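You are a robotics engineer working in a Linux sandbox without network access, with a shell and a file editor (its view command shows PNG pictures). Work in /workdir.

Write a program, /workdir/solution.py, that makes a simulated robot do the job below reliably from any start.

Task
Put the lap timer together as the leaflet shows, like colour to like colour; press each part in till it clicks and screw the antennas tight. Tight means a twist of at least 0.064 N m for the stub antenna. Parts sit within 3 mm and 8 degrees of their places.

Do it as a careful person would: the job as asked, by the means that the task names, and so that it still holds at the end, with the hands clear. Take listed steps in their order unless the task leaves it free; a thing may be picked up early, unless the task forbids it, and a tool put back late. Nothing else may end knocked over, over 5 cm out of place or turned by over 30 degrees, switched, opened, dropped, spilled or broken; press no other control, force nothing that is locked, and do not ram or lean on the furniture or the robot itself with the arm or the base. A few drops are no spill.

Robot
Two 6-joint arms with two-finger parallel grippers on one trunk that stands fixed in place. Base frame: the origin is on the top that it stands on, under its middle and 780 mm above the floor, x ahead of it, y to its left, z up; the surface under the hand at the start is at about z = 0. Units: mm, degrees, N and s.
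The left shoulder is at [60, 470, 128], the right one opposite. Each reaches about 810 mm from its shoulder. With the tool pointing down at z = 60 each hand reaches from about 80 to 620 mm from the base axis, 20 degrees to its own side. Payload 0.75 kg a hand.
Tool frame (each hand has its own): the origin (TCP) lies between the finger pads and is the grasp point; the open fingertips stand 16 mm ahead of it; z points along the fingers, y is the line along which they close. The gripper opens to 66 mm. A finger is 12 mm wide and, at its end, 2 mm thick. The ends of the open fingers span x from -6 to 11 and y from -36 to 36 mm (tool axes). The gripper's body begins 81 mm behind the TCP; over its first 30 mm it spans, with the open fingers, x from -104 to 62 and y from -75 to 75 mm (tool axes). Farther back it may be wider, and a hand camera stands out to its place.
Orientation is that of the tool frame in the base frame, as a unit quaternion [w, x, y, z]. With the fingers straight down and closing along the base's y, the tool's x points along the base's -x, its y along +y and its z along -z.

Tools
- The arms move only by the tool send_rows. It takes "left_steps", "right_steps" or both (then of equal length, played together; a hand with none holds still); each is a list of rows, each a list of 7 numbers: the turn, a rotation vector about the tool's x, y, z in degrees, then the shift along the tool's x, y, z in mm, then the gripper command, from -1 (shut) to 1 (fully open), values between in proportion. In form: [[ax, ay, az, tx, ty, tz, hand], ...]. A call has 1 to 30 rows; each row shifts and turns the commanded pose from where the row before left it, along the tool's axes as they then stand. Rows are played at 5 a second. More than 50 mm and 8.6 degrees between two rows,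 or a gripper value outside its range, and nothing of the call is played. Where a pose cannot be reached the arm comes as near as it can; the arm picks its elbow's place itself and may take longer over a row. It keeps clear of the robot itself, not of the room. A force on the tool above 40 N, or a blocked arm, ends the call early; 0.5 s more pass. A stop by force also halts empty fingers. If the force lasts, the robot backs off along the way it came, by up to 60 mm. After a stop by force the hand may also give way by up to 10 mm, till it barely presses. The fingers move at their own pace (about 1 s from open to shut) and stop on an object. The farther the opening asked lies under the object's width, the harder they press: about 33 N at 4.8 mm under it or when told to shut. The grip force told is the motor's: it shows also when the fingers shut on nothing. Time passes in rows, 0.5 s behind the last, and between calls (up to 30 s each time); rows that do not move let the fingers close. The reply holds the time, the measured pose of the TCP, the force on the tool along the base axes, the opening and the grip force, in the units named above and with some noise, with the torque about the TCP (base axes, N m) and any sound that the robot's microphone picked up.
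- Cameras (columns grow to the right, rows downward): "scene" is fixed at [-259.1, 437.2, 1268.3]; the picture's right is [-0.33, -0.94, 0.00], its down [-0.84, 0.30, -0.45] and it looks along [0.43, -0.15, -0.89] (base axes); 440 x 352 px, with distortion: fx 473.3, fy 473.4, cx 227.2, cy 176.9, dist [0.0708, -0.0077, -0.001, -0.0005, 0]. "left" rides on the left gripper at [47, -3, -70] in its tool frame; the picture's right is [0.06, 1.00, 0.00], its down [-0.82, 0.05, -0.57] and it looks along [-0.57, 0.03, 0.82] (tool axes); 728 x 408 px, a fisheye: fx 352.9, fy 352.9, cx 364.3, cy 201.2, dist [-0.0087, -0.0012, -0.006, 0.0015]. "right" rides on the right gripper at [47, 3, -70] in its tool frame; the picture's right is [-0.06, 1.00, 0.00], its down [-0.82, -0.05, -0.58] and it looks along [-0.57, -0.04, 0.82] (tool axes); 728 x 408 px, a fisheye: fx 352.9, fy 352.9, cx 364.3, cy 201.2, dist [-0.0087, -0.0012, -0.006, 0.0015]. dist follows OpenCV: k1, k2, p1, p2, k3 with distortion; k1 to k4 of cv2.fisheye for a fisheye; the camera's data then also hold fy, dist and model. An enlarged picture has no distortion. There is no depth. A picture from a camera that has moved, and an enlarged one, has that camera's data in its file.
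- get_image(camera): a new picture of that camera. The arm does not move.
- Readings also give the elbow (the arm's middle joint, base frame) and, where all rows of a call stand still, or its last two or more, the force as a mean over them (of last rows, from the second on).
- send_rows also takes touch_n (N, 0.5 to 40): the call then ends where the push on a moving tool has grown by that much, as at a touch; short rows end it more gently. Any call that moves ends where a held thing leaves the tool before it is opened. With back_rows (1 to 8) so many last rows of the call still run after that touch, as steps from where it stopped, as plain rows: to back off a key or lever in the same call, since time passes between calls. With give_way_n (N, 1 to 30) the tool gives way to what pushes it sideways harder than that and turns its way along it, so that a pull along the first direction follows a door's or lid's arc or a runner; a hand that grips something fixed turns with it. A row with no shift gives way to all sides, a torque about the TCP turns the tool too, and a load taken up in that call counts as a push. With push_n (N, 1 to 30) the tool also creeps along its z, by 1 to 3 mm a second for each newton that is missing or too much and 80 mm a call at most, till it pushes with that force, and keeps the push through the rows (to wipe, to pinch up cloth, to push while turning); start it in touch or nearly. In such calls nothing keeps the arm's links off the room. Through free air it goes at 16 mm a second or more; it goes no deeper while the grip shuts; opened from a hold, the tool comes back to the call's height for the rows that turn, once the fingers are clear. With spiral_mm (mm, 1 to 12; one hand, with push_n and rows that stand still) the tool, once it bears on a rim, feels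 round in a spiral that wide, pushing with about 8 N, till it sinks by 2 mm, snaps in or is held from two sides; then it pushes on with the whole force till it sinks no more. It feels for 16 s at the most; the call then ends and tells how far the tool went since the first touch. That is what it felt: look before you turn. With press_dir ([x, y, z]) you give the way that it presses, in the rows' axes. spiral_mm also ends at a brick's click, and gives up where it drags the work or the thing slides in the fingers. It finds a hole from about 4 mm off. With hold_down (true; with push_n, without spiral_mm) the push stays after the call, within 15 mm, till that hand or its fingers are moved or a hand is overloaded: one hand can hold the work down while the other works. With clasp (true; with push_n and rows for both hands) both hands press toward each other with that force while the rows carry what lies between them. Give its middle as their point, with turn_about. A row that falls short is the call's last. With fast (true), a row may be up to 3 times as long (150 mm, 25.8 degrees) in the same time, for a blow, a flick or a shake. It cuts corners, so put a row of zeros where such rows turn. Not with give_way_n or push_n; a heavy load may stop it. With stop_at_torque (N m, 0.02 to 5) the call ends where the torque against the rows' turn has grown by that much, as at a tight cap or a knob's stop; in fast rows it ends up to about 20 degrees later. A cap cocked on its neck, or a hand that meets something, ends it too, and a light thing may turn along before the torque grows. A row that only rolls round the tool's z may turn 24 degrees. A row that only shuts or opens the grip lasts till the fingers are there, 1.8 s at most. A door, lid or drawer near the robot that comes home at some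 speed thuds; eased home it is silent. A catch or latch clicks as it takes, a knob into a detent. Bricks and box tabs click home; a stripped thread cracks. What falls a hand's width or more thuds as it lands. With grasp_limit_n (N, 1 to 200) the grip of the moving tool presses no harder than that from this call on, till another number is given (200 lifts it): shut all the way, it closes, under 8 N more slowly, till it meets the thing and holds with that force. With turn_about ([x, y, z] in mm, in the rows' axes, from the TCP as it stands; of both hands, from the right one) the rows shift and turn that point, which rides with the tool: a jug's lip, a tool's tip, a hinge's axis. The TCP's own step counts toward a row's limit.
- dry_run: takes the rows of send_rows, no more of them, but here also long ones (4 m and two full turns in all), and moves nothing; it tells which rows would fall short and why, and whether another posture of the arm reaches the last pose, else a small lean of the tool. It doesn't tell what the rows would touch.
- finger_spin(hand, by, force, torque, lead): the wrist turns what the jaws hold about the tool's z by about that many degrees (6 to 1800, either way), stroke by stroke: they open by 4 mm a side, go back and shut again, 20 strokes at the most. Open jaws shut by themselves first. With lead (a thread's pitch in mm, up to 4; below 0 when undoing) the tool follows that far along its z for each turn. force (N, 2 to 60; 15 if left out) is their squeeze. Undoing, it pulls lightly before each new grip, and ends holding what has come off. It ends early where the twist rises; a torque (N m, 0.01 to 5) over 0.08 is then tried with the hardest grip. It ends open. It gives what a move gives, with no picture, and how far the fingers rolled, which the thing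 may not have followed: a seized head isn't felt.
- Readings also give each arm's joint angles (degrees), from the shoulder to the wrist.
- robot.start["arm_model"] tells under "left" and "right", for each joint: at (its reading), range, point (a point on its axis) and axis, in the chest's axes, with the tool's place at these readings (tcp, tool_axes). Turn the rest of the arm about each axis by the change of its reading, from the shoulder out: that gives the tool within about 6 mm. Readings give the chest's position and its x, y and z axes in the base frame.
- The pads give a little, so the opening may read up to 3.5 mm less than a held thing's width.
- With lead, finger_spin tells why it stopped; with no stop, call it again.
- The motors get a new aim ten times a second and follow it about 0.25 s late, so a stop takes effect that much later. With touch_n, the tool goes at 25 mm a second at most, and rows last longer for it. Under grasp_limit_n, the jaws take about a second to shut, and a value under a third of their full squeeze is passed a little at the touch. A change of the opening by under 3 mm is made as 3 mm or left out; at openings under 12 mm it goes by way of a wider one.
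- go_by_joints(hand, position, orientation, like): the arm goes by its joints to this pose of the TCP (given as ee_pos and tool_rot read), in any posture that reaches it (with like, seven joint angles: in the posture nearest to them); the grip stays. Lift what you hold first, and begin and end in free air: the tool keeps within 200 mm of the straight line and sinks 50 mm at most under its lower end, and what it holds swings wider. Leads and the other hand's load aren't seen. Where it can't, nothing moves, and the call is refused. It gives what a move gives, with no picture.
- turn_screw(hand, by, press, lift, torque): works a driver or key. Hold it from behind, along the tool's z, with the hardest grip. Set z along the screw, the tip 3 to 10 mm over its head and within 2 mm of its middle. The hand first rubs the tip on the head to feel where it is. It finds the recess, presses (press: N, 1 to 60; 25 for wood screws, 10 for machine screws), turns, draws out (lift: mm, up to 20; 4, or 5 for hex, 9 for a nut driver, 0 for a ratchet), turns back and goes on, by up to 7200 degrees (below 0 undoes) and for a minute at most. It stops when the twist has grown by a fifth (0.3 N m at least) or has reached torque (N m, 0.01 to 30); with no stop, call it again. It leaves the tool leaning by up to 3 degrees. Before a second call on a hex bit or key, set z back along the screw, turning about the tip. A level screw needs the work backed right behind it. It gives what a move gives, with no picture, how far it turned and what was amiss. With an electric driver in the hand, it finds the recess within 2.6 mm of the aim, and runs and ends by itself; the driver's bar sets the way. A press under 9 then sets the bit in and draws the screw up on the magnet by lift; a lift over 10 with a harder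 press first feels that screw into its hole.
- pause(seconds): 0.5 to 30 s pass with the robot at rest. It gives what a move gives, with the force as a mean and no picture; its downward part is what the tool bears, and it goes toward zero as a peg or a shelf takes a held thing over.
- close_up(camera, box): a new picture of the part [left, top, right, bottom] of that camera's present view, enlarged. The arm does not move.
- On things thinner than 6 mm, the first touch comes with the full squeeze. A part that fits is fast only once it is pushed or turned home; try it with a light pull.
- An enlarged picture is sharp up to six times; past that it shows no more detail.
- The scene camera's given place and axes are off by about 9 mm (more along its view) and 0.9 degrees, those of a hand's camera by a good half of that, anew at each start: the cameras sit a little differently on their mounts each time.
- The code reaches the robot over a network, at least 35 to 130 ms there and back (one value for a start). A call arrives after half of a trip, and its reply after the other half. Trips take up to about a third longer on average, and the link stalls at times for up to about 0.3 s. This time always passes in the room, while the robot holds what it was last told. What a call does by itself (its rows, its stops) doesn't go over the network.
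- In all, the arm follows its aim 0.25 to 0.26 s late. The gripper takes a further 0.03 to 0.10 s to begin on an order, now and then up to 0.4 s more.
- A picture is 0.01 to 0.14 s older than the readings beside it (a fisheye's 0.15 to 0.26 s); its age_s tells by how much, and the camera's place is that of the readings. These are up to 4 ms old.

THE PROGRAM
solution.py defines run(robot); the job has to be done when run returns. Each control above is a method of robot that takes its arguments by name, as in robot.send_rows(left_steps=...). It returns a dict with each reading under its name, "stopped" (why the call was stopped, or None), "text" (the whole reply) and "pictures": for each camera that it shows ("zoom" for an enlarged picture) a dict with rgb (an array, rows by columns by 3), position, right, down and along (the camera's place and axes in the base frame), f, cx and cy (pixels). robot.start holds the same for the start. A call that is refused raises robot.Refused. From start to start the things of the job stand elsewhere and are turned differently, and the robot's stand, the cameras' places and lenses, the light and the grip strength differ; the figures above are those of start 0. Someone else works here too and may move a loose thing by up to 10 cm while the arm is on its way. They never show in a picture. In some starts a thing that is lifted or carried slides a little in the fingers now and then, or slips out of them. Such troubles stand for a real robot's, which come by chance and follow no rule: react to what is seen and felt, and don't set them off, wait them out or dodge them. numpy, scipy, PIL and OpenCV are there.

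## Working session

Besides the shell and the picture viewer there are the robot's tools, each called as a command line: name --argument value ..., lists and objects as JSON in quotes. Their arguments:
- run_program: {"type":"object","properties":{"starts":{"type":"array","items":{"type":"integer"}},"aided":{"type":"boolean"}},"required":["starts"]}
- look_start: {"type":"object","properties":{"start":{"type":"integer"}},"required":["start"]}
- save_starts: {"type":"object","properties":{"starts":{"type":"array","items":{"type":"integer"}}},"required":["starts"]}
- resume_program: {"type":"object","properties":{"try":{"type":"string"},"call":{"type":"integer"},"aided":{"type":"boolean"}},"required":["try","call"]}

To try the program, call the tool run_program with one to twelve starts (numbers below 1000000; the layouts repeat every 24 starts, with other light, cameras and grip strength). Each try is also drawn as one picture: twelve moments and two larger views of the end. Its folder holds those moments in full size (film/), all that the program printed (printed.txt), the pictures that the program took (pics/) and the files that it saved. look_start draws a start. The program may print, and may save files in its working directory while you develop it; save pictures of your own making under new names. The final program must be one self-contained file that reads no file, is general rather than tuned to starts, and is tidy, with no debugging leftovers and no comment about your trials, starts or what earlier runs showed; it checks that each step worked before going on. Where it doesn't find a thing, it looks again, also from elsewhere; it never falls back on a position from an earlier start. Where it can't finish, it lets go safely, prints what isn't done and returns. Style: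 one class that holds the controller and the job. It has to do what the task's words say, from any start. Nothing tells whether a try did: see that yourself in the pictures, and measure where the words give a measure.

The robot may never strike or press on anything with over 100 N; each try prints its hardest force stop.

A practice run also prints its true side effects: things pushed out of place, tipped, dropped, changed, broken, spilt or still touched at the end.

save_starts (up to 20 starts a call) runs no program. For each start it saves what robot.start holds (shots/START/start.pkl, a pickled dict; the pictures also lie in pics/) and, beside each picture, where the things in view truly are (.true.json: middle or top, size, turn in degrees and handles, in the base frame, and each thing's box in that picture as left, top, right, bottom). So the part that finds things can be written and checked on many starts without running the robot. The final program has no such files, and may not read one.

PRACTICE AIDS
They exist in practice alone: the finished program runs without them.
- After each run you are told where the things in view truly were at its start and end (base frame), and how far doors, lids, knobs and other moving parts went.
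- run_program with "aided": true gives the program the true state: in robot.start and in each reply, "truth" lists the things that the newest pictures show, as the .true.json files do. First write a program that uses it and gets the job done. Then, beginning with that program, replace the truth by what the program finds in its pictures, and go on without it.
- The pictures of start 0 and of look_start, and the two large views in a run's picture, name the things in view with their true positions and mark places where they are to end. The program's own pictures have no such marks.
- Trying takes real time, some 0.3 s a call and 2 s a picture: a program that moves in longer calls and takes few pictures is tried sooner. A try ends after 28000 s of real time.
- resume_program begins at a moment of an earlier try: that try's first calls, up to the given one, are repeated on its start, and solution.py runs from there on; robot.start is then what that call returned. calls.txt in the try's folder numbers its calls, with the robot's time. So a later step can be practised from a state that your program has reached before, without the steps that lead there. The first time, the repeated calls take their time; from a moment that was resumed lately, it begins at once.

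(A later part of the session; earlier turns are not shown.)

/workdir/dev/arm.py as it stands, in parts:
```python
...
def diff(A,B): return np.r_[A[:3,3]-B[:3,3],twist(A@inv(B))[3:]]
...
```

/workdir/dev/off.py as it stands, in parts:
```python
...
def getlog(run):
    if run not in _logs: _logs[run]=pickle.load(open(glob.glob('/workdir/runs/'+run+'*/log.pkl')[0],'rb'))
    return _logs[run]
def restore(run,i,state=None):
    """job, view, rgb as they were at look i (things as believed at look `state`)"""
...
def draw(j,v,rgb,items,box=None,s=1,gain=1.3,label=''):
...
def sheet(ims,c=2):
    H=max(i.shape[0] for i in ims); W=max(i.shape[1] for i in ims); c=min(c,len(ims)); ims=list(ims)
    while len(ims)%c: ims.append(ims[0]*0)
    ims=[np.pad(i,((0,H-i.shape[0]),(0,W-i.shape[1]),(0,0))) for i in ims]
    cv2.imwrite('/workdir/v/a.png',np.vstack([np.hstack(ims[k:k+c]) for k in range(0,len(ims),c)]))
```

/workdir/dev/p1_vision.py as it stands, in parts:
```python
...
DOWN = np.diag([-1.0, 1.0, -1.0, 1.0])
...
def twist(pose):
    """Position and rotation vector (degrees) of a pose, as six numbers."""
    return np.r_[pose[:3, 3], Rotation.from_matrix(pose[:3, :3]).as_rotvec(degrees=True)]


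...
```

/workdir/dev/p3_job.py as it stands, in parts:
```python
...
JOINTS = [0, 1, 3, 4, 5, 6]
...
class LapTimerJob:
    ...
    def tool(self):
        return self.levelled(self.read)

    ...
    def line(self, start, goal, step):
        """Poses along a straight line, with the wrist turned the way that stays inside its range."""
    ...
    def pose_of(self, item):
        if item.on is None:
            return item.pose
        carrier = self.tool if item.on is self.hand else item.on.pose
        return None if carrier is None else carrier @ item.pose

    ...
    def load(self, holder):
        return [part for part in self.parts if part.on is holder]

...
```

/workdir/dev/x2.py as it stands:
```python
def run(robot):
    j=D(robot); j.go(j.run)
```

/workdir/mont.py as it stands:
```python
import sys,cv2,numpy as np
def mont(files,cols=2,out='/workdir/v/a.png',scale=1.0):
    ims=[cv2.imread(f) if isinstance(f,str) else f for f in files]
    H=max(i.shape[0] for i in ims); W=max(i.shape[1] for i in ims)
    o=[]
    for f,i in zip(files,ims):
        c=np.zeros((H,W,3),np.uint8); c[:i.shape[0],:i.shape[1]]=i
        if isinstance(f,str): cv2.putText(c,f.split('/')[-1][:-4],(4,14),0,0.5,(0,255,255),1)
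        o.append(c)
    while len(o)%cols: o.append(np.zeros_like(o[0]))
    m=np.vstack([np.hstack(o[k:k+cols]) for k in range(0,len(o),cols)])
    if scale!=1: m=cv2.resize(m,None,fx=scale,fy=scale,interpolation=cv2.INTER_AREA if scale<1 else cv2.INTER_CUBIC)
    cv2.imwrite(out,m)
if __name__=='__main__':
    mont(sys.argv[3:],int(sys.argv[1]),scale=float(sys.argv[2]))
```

```bash
cd /workdir/dev; cat > t6.py <<'E'
from off import *
ims=[]
for r,i,st in (('023_start3',75,76),('023_start3',76,76),('023_start3',78,79),('023_start22',87,88),('023_start22',88,88),('023_start3',30,30)):
    j,v,rgb=restore(r,i,st)
    if st!=i:
        l=getlog(r)[st]; j.lean,j.rise=l['lean'],l['rise']; v.camera=j.tool@j.mount; j.held.pose=j.hold
    ims.append(draw(j,v,rgb,[j.base,j.held] if j.held else [j.rack],s=0.68,label='p%d'%i))
sheet(ims,3)
for r,idx,k in (('023_start3',range(27,36),2),('023_start22',range(74,79),5)):
    for i in idx:
        j,v,rgb=restore(r,i); print(i,twist(j.tool@DOWN),twist(j.pose_of(j.parts[k]))[:3],getlog(r)[i]['q'])
E
python3 t6.py
```

```text
27 [202.7  -4.2  69.    0.3  11.9  -1.1] [195.2  -1.1   4.7] [69.0, 35.6, 0.0, 68.2, 10.8, 82.5, 65.9]
28 [196.7  -0.5  43.4   0.5  12.6  -0.9] [195.   -1.4   4.8] [69.3, 36.5, 0.0, 71.8, 11.5, 78.7, 65.5]
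29 [196.9  -0.5  42.    0.6  11.4  -1.1] [195.4  -1.3   4.5] [69.3, 36.5, 0.0, 72.0, 11.4, 78.3, 65.3]
30 [197.   -0.3  42.1   0.6  11.4  -1.1] [195.2  -0.8   4.3] [69.2, 36.5, 0.0, 72.2, 11.4, 78.0, 65.2]
31 [209.2  -1.7 103.4  19.1   0.8 178.8] [195.4  -1.3   4.4] [68.2, 33.5, 0.0, 65.2, 11.0, 87.1, -113.0]
32 [205.1  -4.2  82.9  17.    2.  177.2] [197.9  -2.    5.3] [68.8, 33.6, 0.0, 69.0, 10.8, 81.9, -115.0]
33 [198.3  -1.8  46.   18.7  -0.5 178.1] [198.5  -1.9   5.5] [69.2, 36.0, 0.0, 72.3, 11.6, 78.0, -114.7]
34 [198.2  -1.3  44.4  18.3  -0.6 178.1] [198.1  -1.8   5.5] [69.2, 36.0, 0.0, 72.5, 11.7, 77.8, -114.8]
35 [198.1  -0.8  44.3  18.3  -0.6 178.2] [198.   -1.9   5.4] [69.2, 35.9, 0.0, 72.8, 11.7, 77.7, -114.8]
74 [538.3  80.7  60.8   5.1 -23.8  17.4] [560.4  86.6  -4.6] [45.2, 52.7, 0.0, 40.3, -19.7, 75.8, 66.5]
75 [550.   79.   46.8   4.8 -25.3  20.8] [561.4  86.8  -4.1] [45.0, 56.4, 0.0, 36.2, -21.0, 75.7, 69.9]
76 [558.6  85.1  15.8   6.  -25.5  23.2] [562.3  87.   -4.2] [44.3, 60.3, 0.0, 34.6, -22.1, 74.8, 72.4]
77 [559.4  83.6  23.2   5.8 -25.9  23.6] [562.7  86.8  -4.4] [44.4, 60.5, 0.0, 32.9, -22.2, 76.0, 72.4]
78 [557.1  83.9  15.3   6.6 -25.8  23.5] [562.7  86.5  -4.3] [44.6, 60.9, 0.0, 33.6, -22.6, 75.7, 73.0]
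```

View /workdir/v/a.png

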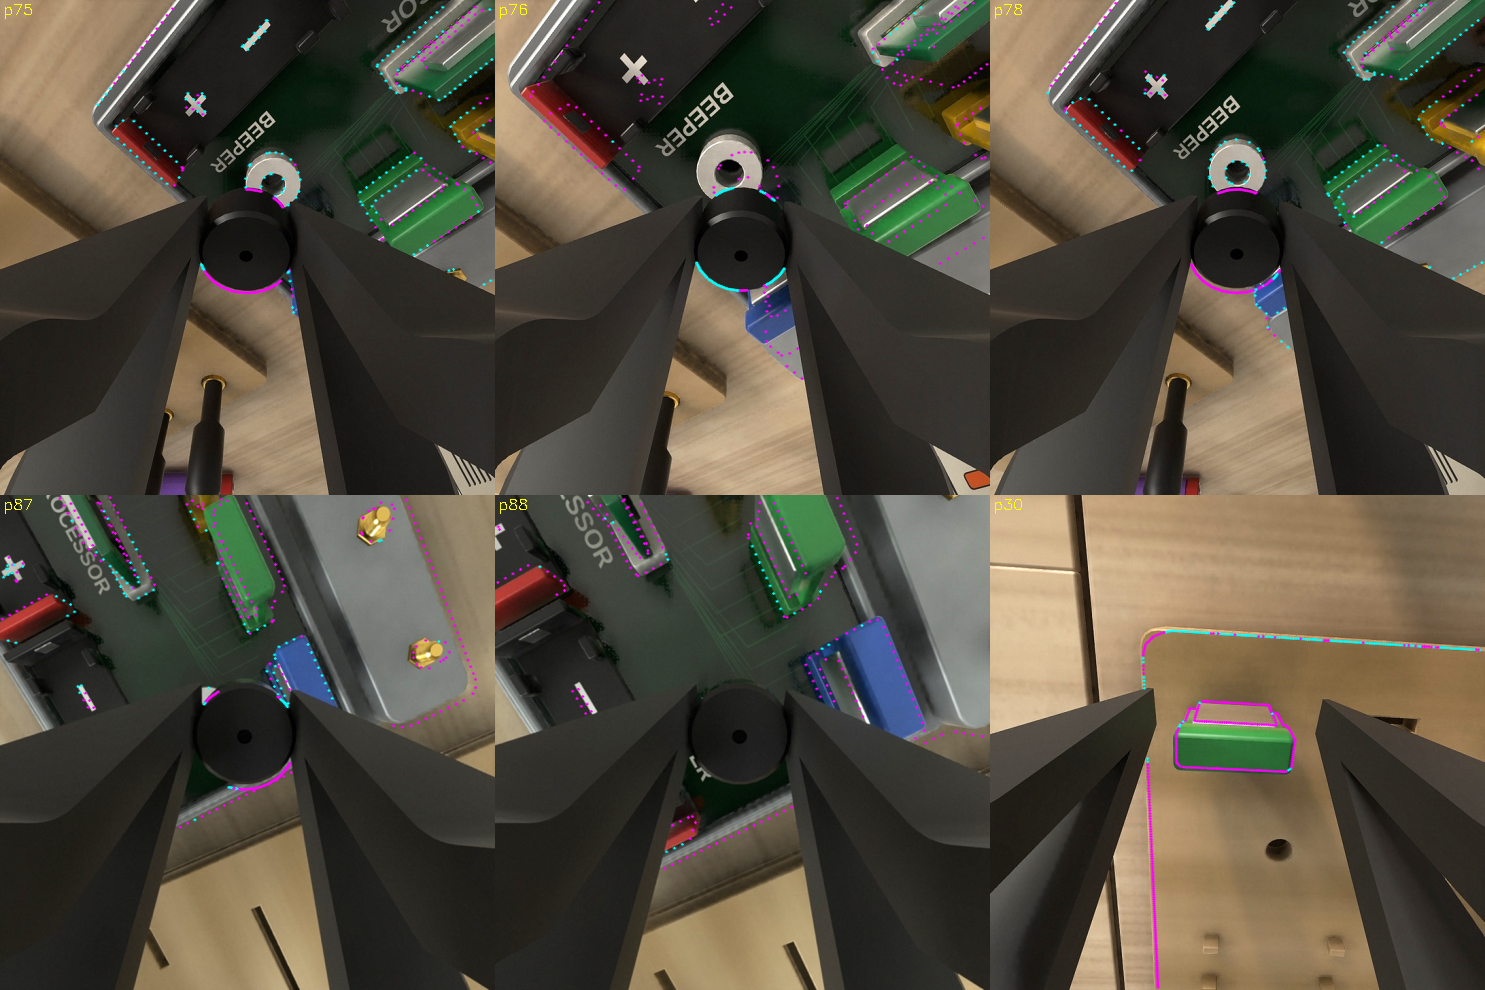

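```bash
cd /workdir/dev; cat > t8.py <<'E'
from off import *
D=pickle.load(open('/workdir/runs/021_start22/fr.pkl','rb'))
im=np.full((3*250,6*250,3),255,np.uint8)
for s in range(3):
    R=D[45*s:45*s+45]; c=np.cumsum([r['d'] for r in R],0); q=np.array([r['q'][JOINTS] for r in R]); m=np.cumsum([r['m']+(r['m2'] if r['m2'] is not None else 0) for r in R],0)
    m=0.5*(m-m.mean(0))+0.5*(q-q.mean(0)); lag=c-m; lag-=lag.mean(0); pull=(c-lag.mean(0)*0-(c-m).mean(0))[1:]-m[:-1]; made=np.diff(m,axis=0)
    for k in range(6):
        o=np.array([125+250*k,125+250*s]); sc=85
        cv2.line(im,tuple(o-(120,0)),tuple(o+(120,0)),(200,200,200)); cv2.line(im,tuple(o-(0,120)),tuple(o+(0,120)),(200,200,200)); cv2.line(im,tuple(o+(-110,110)),tuple(o+(110,-110)),(200,200,200))
        for t,(x,y) in enumerate(zip(pull[:,k],made[:,k])): cv2.circle(im,tuple((o+(x*sc,-y*sc)).astype(int)),3,(255-t*5,0,t*5),-1)
cv2.imwrite('/workdir/v/a.png',im)
E
python3 t8.py
```

```text
(no output)
```

View /workdir/v/a.png

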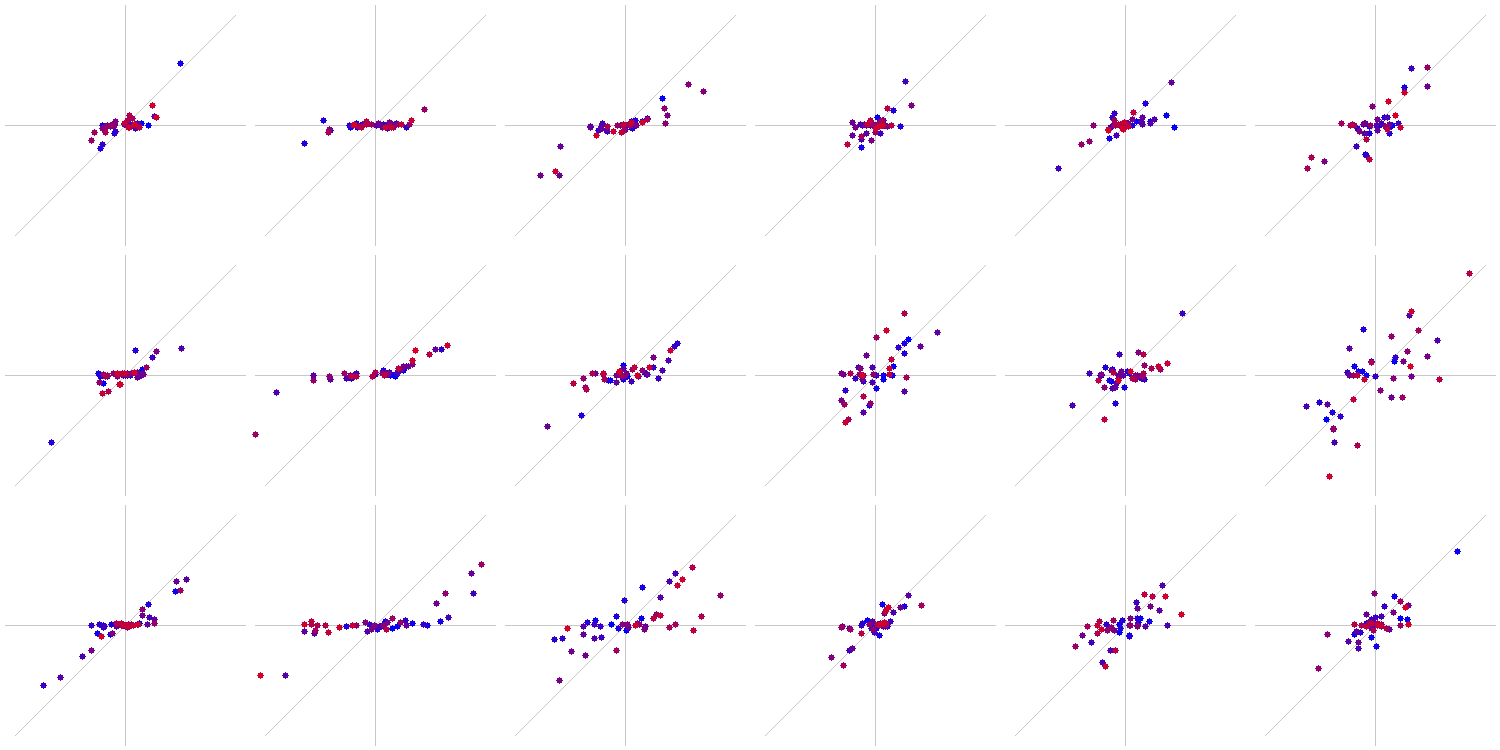

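```bash
cd /workdir/dev; ls; wc -l p1_vision.py p2_models.py p3_job.py dbg.py x2.py; cat p1_vision.py
```

```text
ana1.py
arm.py
axis.pkl
b.sh
base_cal.pkl
base_cal2.pkl
brief.sh
cal.py
cal_base.py
cal_base2.py
cal_f3.py
cal_f4.py
cal_fing.py
cal_fing2.py
cal_misc.py
cal_rack.py
ctl0.py
dbg.py
dbg0.py
e1.py
e2.py
e3.py
e4.py
ed.py
job0.py
lib.py
models.py
off.py
old
ortho.py
p1_vision.py
p2_models.py
p3_job.py
p3_v1.py
rack_cal.pkl
show.py
t.py
t10.py
t2.py
t3.py
t4.py
t5.py
t6.py
t7.py
t8.py
t9.py
vis.py
x1.py
x2.py
x3.py
x_head.py
  325 p1_vision.py
  141 p2_models.py
  678 p3_job.py
   78 dbg.py
    2 x2.py
 1224 total
"""Puts the lap timer together with the left arm, guided by its hand camera.

Every thing is described by a few convex solids. Their outlines are fitted to the edges in the hand camera's
pictures, which gives the fingers, the part and its place in one and the same picture, whatever the arm's own errors.
"""
from functools import lru_cache
from itertools import product
from types import SimpleNamespace

import cv2
import numpy as np
from numpy.linalg import inv, norm
from scipy.spatial import ConvexHull
from scipy.spatial.transform import Rotation

COLOURS = dict(red=(165, 40, 38), yellow=(195, 155, 35), green=(50, 130, 60), blue=(42, 72, 150),
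               white=(190, 185, 180), grey=(105, 105, 106), board=(36, 48, 38), black=(30, 28, 27),
               hole=(22, 20, 18), gold=(165, 125, 50), wood=(140, 116, 88), rack=(122, 94, 58),
               silver=(165, 152, 138), pcb=(36, 92, 54), purple=(112, 55, 150), orange=(175, 72, 28),
               cream=(160, 152, 142), brass=(85, 62, 25))
OPPONENT = np.array([[0.35, 0.35, 0.35], [0.71, -0.71, 0.0], [0.41, 0.41, -0.82]], np.float32)
NEAR, WIDE = [174, 0, 554, 380], [64, 0, 664, 408]
DOWN = np.diag([-1.0, 1.0, -1.0, 1.0])
UP = np.array([0.0, 0.0, 1.0])


# Geometry

def frame(position=(0, 0, 0), turn=(0, 0, 0)):
    """A 4 x 4 pose from a position and a rotation vector in degrees or a rotation matrix."""
    pose = np.eye(4)
    turn = np.asarray(turn, float)
    pose[:3, :3] = turn if turn.ndim == 2 else Rotation.from_rotvec(turn, degrees=True).as_matrix()
    pose[:3, 3] = position
    return pose


def twist(pose):
    """Position and rotation vector (degrees) of a pose, as six numbers."""
    return np.r_[pose[:3, 3], Rotation.from_matrix(pose[:3, :3]).as_rotvec(degrees=True)]


def apply(pose, points):
    return np.asarray(points, float) @ pose[:3, :3].T + pose[:3, 3]


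def unit(vectors):
    return vectors / (norm(vectors, axis=-1, keepdims=True) + 1e-12)


def angle(first, second):
    return np.degrees(np.arccos(np.clip((unit(first) * unit(second)).sum(-1), -1, 1)))


def wrap(degrees):
    return (degrees + 180) % 360 - 180


def spin(degrees):
    return frame(turn=(0, 0, degrees))


def lifted(pose, height):
    return frame((0, 0, height)) @ pose


def backed(pose, distance):
    return pose @ frame((0, 0, -distance))


def gap(goal, pose):
    """The shift and the turn, in base axes, from one pose to another."""
    return np.r_[goal[:3, 3] - pose[:3, 3], twist(goal @ inv(pose))[3:]]


def shifted(pose, change):
    """A pose after a shift and a turn about its own origin, both in base axes."""
    return frame(pose[:3, 3] + change[:3], (frame(turn=change[3:]) @ pose)[:3, :3])


def plumb(axis):
    """The shortest turn, as a rotation vector in degrees, from straight up to an axis."""
    return unit(np.cross(UP, axis)) * angle(UP, axis)


def heading(pose):
    """The turn about the vertical that is left when a pose's z is set upright."""
    return twist(frame(turn=-plumb(pose[:3, 2])) @ pose)[5]


def leeway(pose, pivot, deviations):
    """Covariance, in a pose's own axes, of shifts along and turns about the axes of a pivot pose."""
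    pivot = inv(pose) @ pivot
    axes = pivot[:3, :3]
    lever = np.block([[axes, np.radians(np.cross(pivot[:3, 3], axes.T)).T], [np.zeros((3, 3)), axes]]) * deviations
    return lever @ lever.T


def block(x, y, size_x, size_y, bottom, top, corner=0.0, bevel=0.0):
    """Corner points of an upright box with rounded corners and a bevelled top."""
    angles = np.radians([0, 30, 60, 90] if corner > 2 else [0, 90] if corner else [45])
    levels = [(bottom, 0), (top - bevel, 0), (top, bevel)] if bevel else [(bottom, 0), (top, 0)]
    return np.array([(x + i * (size_x / 2 - corner - inset + corner * np.cos(a)),
                      y + j * (size_y / 2 - corner - inset + corner * np.sin(a)), z)
                     for z, inset in levels for i in (-1, 1) for j in (-1, 1) for a in angles])


def lathe(x, y, profile, sides=24):
    """Points of an upright round body, from (radius, height) pairs."""
    angles = np.arange(sides) * 2 * np.pi / sides
    return np.array([(x + r * np.cos(a), y + r * np.sin(a), z) for r, z in profile for a in angles])


def moved(solids, pose):
    return [(apply(pose, points), colour, weight) for points, colour, weight in solids]


def shape(solids):
    """Edges and planes of convex solids, each given as (points, colour, weight of its outline in a fit)."""
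    ends, normals, owner, planes, first, count = [], [], [], [], [], 0
    for index, (points, _, _) in enumerate(solids):
        hull = ConvexHull(points)
        faces = hull.equations
        for face, (corners, neighbours) in enumerate(zip(hull.simplices, hull.neighbors)):
            for k, other in enumerate(neighbours):
                if other > face and faces[face, :3] @ faces[other, :3] < 0.9999:
                    ends.append((count + corners[k - 1], count + corners[k - 2]))
                    normals.append((faces[face, :3], faces[other, :3]))
                    owner.append(index)
        first.append(len(planes))
        planes.extend(np.unique(faces.round(5), axis=0))
        count += len(points)
    return SimpleNamespace(solids=solids, points=np.vstack([s[0] for s in solids]), ends=np.array(ends),
                           normals=np.array(normals), owner=np.array(owner), planes=np.array(planes, np.float32),
                           first=np.array(first), colours=np.array([COLOURS[s[1]] for s in solids], float),
                           weights=np.array([s[2] for s in solids], float))


def wireframe(model, pitch=9.0):
    """Points along a model's edges, about a pitch apart."""
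    points = np.vstack([np.linspace(a, b, 2 + int(norm(b - a) / pitch)) for a, b in model.points[model.ends]])
    return points[np.unique((points / 4).round(), axis=0, return_index=True)[1]]


def cast(model, pose, rays):
    """Distance to the first solid along each camera ray, and which solid that is."""
    back = inv(pose)
    slope = (rays @ back[:3, :3].T).astype(np.float32) @ model.planes[:, :3].T
    slope[np.abs(slope) < 1e-9] = 1e-9
    depth = -(model.planes[:, :3] @ back[:3, 3] + model.planes[:, 3]).astype(np.float32) / slope
    enter = np.maximum.reduceat(np.where(slope < 0, depth, -1e9), model.first, axis=1)
    leave = np.minimum.reduceat(np.where(slope > 0, depth, 1e9), model.first, axis=1)
    enter = np.where((enter < leave) & (enter > 0), enter, np.inf)
    return enter.min(1), enter.argmin(1)


# Pictures

def camera_pose(picture):
    axes = Rotation.from_matrix(np.array([picture[k] for k in ("right", "down", "along")]).T).as_matrix()
    return frame(picture["position"], axes)


def white_balance(rgb):
    """The gain for each colour channel that gives the desk, the warmer of the bright areas, its usual colour."""
    pixels = rgb.reshape(-1, 3).astype(float)
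    pixels = pixels[pixels.sum(1) > 0.7 * np.percentile(pixels.sum(1), 70)]
    warmth = np.clip((pixels[:, 0] - pixels[:, 2]) / pixels.sum(1) * 700 + 50, 0, 255).astype(np.uint8)
    return COLOURS["wood"] / np.median(pixels[warmth > cv2.threshold(warmth, 0, 1, cv2.THRESH_OTSU)[0]], axis=0)


def make_view(picture, gain):
    """An undistorted picture, ready for fitting."""
    rgb = cv2.GaussianBlur((picture["rgb"] * gain).astype(np.float32), (0, 0), 0.8)
    return SimpleNamespace(tones=rgb @ OPPONENT.T, hsv=cv2.cvtColor(rgb, cv2.COLOR_RGB2HSV), f=picture["f"],
                           centre=np.array([picture["cx"], picture["cy"]]), size=np.array(rgb.shape[1::-1]))


def project(view, points):
    return points[..., :2] / np.maximum(points[..., 2:], 1.0) * view.f + view.centre


def rays_of(view, pixels):
    flat = (np.asarray(pixels, float) - view.centre) / view.f
    return unit(np.concatenate([flat, np.ones_like(flat[..., :1])], -1))


def sample(image, pixels, border=cv2.BORDER_REPLICATE):
    pixels = pixels.astype(np.float32)
    return cv2.remap(image, pixels[..., 0], pixels[..., 1], cv2.INTER_LINEAR, borderMode=border)


def blobs(view, colour):
    """Middles and areas, in pixels, of the patches of a colour."""
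    hue, saturation, value = cv2.split(view.hsv)
    if colour == "black":
        mask = value < 52
    else:
        wanted = cv2.cvtColor(np.float32([[COLOURS[colour]]]), cv2.COLOR_RGB2HSV)[0, 0, 0]
        width, least = (11, 0.58) if wanted < 70 else (26, 0.3)
        mask = (np.abs(wrap(hue - wanted)) < width) & (saturation > least) & (value > 55)
    mask = cv2.morphologyEx(mask.astype(np.uint8), cv2.MORPH_OPEN if colour == "black" else cv2.MORPH_CLOSE, np.ones((5, 5)))
    _, _, stats, middles = cv2.connectedComponentsWithStats(mask)
    return middles[1:], stats[1:, cv2.CC_STAT_AREA]


def paleness(view):
    """A picture that is 1 on paper and paint, -1 on wood and 0 on anything dark."""
    _, saturation, value = cv2.split(view.hsv)
    return np.clip((0.27 - saturation) * 15, -1, 1) * (value > 60)


def outline(view, model, pose, others, count=500):
    """Visible points of a model's outlines, with their direction and the change of colour across them."""
    eye = inv(pose)[:3, 3]
    a, b = model.points[model.ends[:, 0]], model.points[model.ends[:, 1]]
    facing = np.einsum("eki,ei->ek", model.normals, eye - a) > 0
    pa, pb = apply(pose, a), apply(pose, b)
    ua, ub = project(view, pa), project(view, pb)
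    keep = (facing[:, 0] != facing[:, 1]) & (model.weights[model.owner] > 0) & (pa[:, 2] > 15) & (pb[:, 2] > 15)
    keep &= (np.maximum(ua, ub) > 0).all(1) & (np.minimum(ua, ub) < view.size).all(1)
    length = np.where(keep, np.minimum(norm(ub - ua, axis=1), 800), 0)
    total = np.cumsum(length)
    marks = np.arange(1.0, total[-1], max(2.0, total[-1] / (2 * count)))
    edge = np.searchsorted(total, marks)
    part = ((total[edge] - marks) / length[edge])[:, None]
    points = a[edge] * (1 - part) + b[edge] * part
    pixels = project(view, apply(pose, points))
    out = unit(ub - ua)[edge] @ np.array([[0, 1], [-1, 0]])
    towards = project(view, apply(pose, points + 0.1 * model.normals[edge].sum(1))) - pixels
    out *= np.sign((out * towards).sum(1))[:, None]
    inside = ((pixels > 3) & (pixels < view.size - 4)).all(1)
    edge, points, pixels, out = (v[inside] for v in (edge, points, pixels, out))
    rays = rays_of(view, np.vstack([pixels - 1.2 * out, pixels + 2.0 * out]))
    depth, solid = cast(model, pose, rays)
    colour = np.where(np.isfinite(depth)[:, None], model.colours[solid], COLOURS["wood"])
    own = np.where(np.isfinite(depth), solid, -1)
    for other, other_pose in others:
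        other_depth, other_solid = cast(other, other_pose, rays)
        nearer = other_depth < depth
        depth[nearer], colour[nearer], own[nearer] = other_depth[nearer], other.colours[other_solid[nearer]], -1
    n, solid = len(edge), model.owner[edge]
    step = (colour[n:] - colour[:n]) @ OPPONENT.T
    seen = (own[:n] == solid) & (norm(step, axis=1) > 18) & (depth[n:] > norm(points - eye, axis=1) - 2.5)
    return SimpleNamespace(points=points[seen], out=out[seen], step=step[seen], solid=solid[seen], edge=edge[seen],
                           weight=model.weights[solid[seen]], light=(colour[n:] + colour[:n])[seen] @ OPPONENT[0] / 2)


def response(change, step):
    """How well changes of colour agree with the expected steps: about 1 for a full match."""
    size = norm(step, axis=1)[:, None]
    along = np.einsum("nki,ni->nk", change, step) / size
    aside = np.sqrt(np.maximum((change ** 2).sum(2) - along ** 2, 0))
    return (along - 0.5 * aside) / (0.45 * size)


def match(view, marks, pixels, span):
    """For each outline point, the offset to the best edge within span pixels, and its strength."""
    offsets = np.arange(-span - 3, span + 4)
    profile = sample(view.tones, pixels[:, None] + offsets[:, None] * marks.out[:, None])
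    shade = np.clip(marks.light / (profile[..., 0].mean(1) + 1), 1, 2)
    strength = shade[:, None] * response(profile[:, 4:] - profile[:, :-4], marks.step)
    left, mid, right = strength[:, :-2], strength[:, 1:-1], strength[:, 2:]
    peaks = np.where((mid >= left) & (mid > right), np.clip(mid, 0, 1.5), 0)
    best = (np.sqrt(peaks) * np.exp(-0.5 * (offsets[3:-3] / span) ** 2)).argmax(1)
    rows = np.arange(len(best))
    left, mid, right, peak = (v[rows, best] for v in (left, mid, right, peaks))
    fine = np.clip(0.5 * (left - right) / np.minimum(left - 2 * mid + right, -1e-6), -0.5, 0.5)
    return offsets[3:-3][best] + fine, np.clip((peak - 0.15) / 0.35, 0, 1)


def best_shift(view, marks, pixels, span):
    """The shift in the picture that lays an outline best on the picture's edges."""
    stride = max(1, len(pixels) // 200)
    pixels, out, step = pixels[::stride], marks.out[::stride], marks.step[::stride]
    pitch = max(2.0, span / 20)
    line = np.arange(-span, span + 1, pitch)
    shifts = np.stack(np.meshgrid(line, line), -1).reshape(-1, 2)
    soft = cv2.GaussianBlur(view.tones, (0, 0), 0.5 * pitch)
    spots = pixels[:, None] + shifts
    change = sample(soft, spots + pitch * out[:, None]) - sample(soft, spots - pitch * out[:, None])
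    score = np.clip(response(change, step), 0, 1).mean(0)
    return shifts[(score * (1 - 0.1 * (shifts ** 2).sum(1) / span ** 2)).argmax()]


def slopes(view, pose, points):
    """Pixel motion of model points for a shift (mm) and a turn (degrees) in the model's own axes."""
    seen = apply(pose, points)
    lens = np.zeros((len(points), 2, 3))
    lens[:, 0, 0] = lens[:, 1, 1] = view.f / seen[:, 2]
    lens[:, :, 2] = -view.f * seen[:, :2] / seen[:, 2:] ** 2
    lens = lens @ pose[:3, :3]
    return np.concatenate([lens, np.radians(np.cross(points[:, None], lens))], 2)


def fit(view, model, guess, spread, others=(), search=0, spans=(12, 8, 5, 3, 3, 3)):
    """Fit a model's pose in the camera to the picture's edges.

    spread is the covariance of the guess in the model's own axes, others are (model, pose) pairs that hide it or
    lie behind it, and search is how many pixels the guess may be off. The score is the matched share of the outline.
    """
    prior, pose = inv(spread), guess
    for turn, span in enumerate(((search,) if search else ()) + tuple(spans)):
        if turn < 3 or turn == len(spans) - 2:
            marks = outline(view, model, pose, others)
        if len(marks.points) < 15:
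            return SimpleNamespace(pose=guess, score=0.0, count=0)
        pixels = project(view, apply(pose, marks.points))
        if search and turn == 0:
            offset = marks.out @ best_shift(view, marks, pixels, span)
            strength, span = np.ones(len(offset)), 1e3
        else:
            offset, strength = match(view, marks, pixels, span)
        goal = (pixels * marks.out).sum(1) + offset
        for _ in range(3):
            miss = goal - (project(view, apply(pose, marks.points)) * marks.out).sum(1)
            rows = np.einsum("ni,nij->nj", marks.out, slopes(view, pose, marks.points))
            noise = 1.5 + 0.5 * min(span, 12)
            weight = marks.weight * strength / (1 + (miss / (0.3 * span)) ** 2) / noise ** 2
            change = np.linalg.solve(rows.T @ (rows * weight[:, None]) + prior,
                                     rows.T @ (weight * miss) - prior @ twist(inv(guess) @ pose))
            pose = pose @ frame(change[:3], change[3:])
    close = np.abs(miss) < 1 + 0.2 * view.f / apply(pose, marks.points)[:, 2]
    score = np.average(strength * close, weights=marks.weight)
    return SimpleNamespace(pose=pose, score=score, count=len(miss))
```

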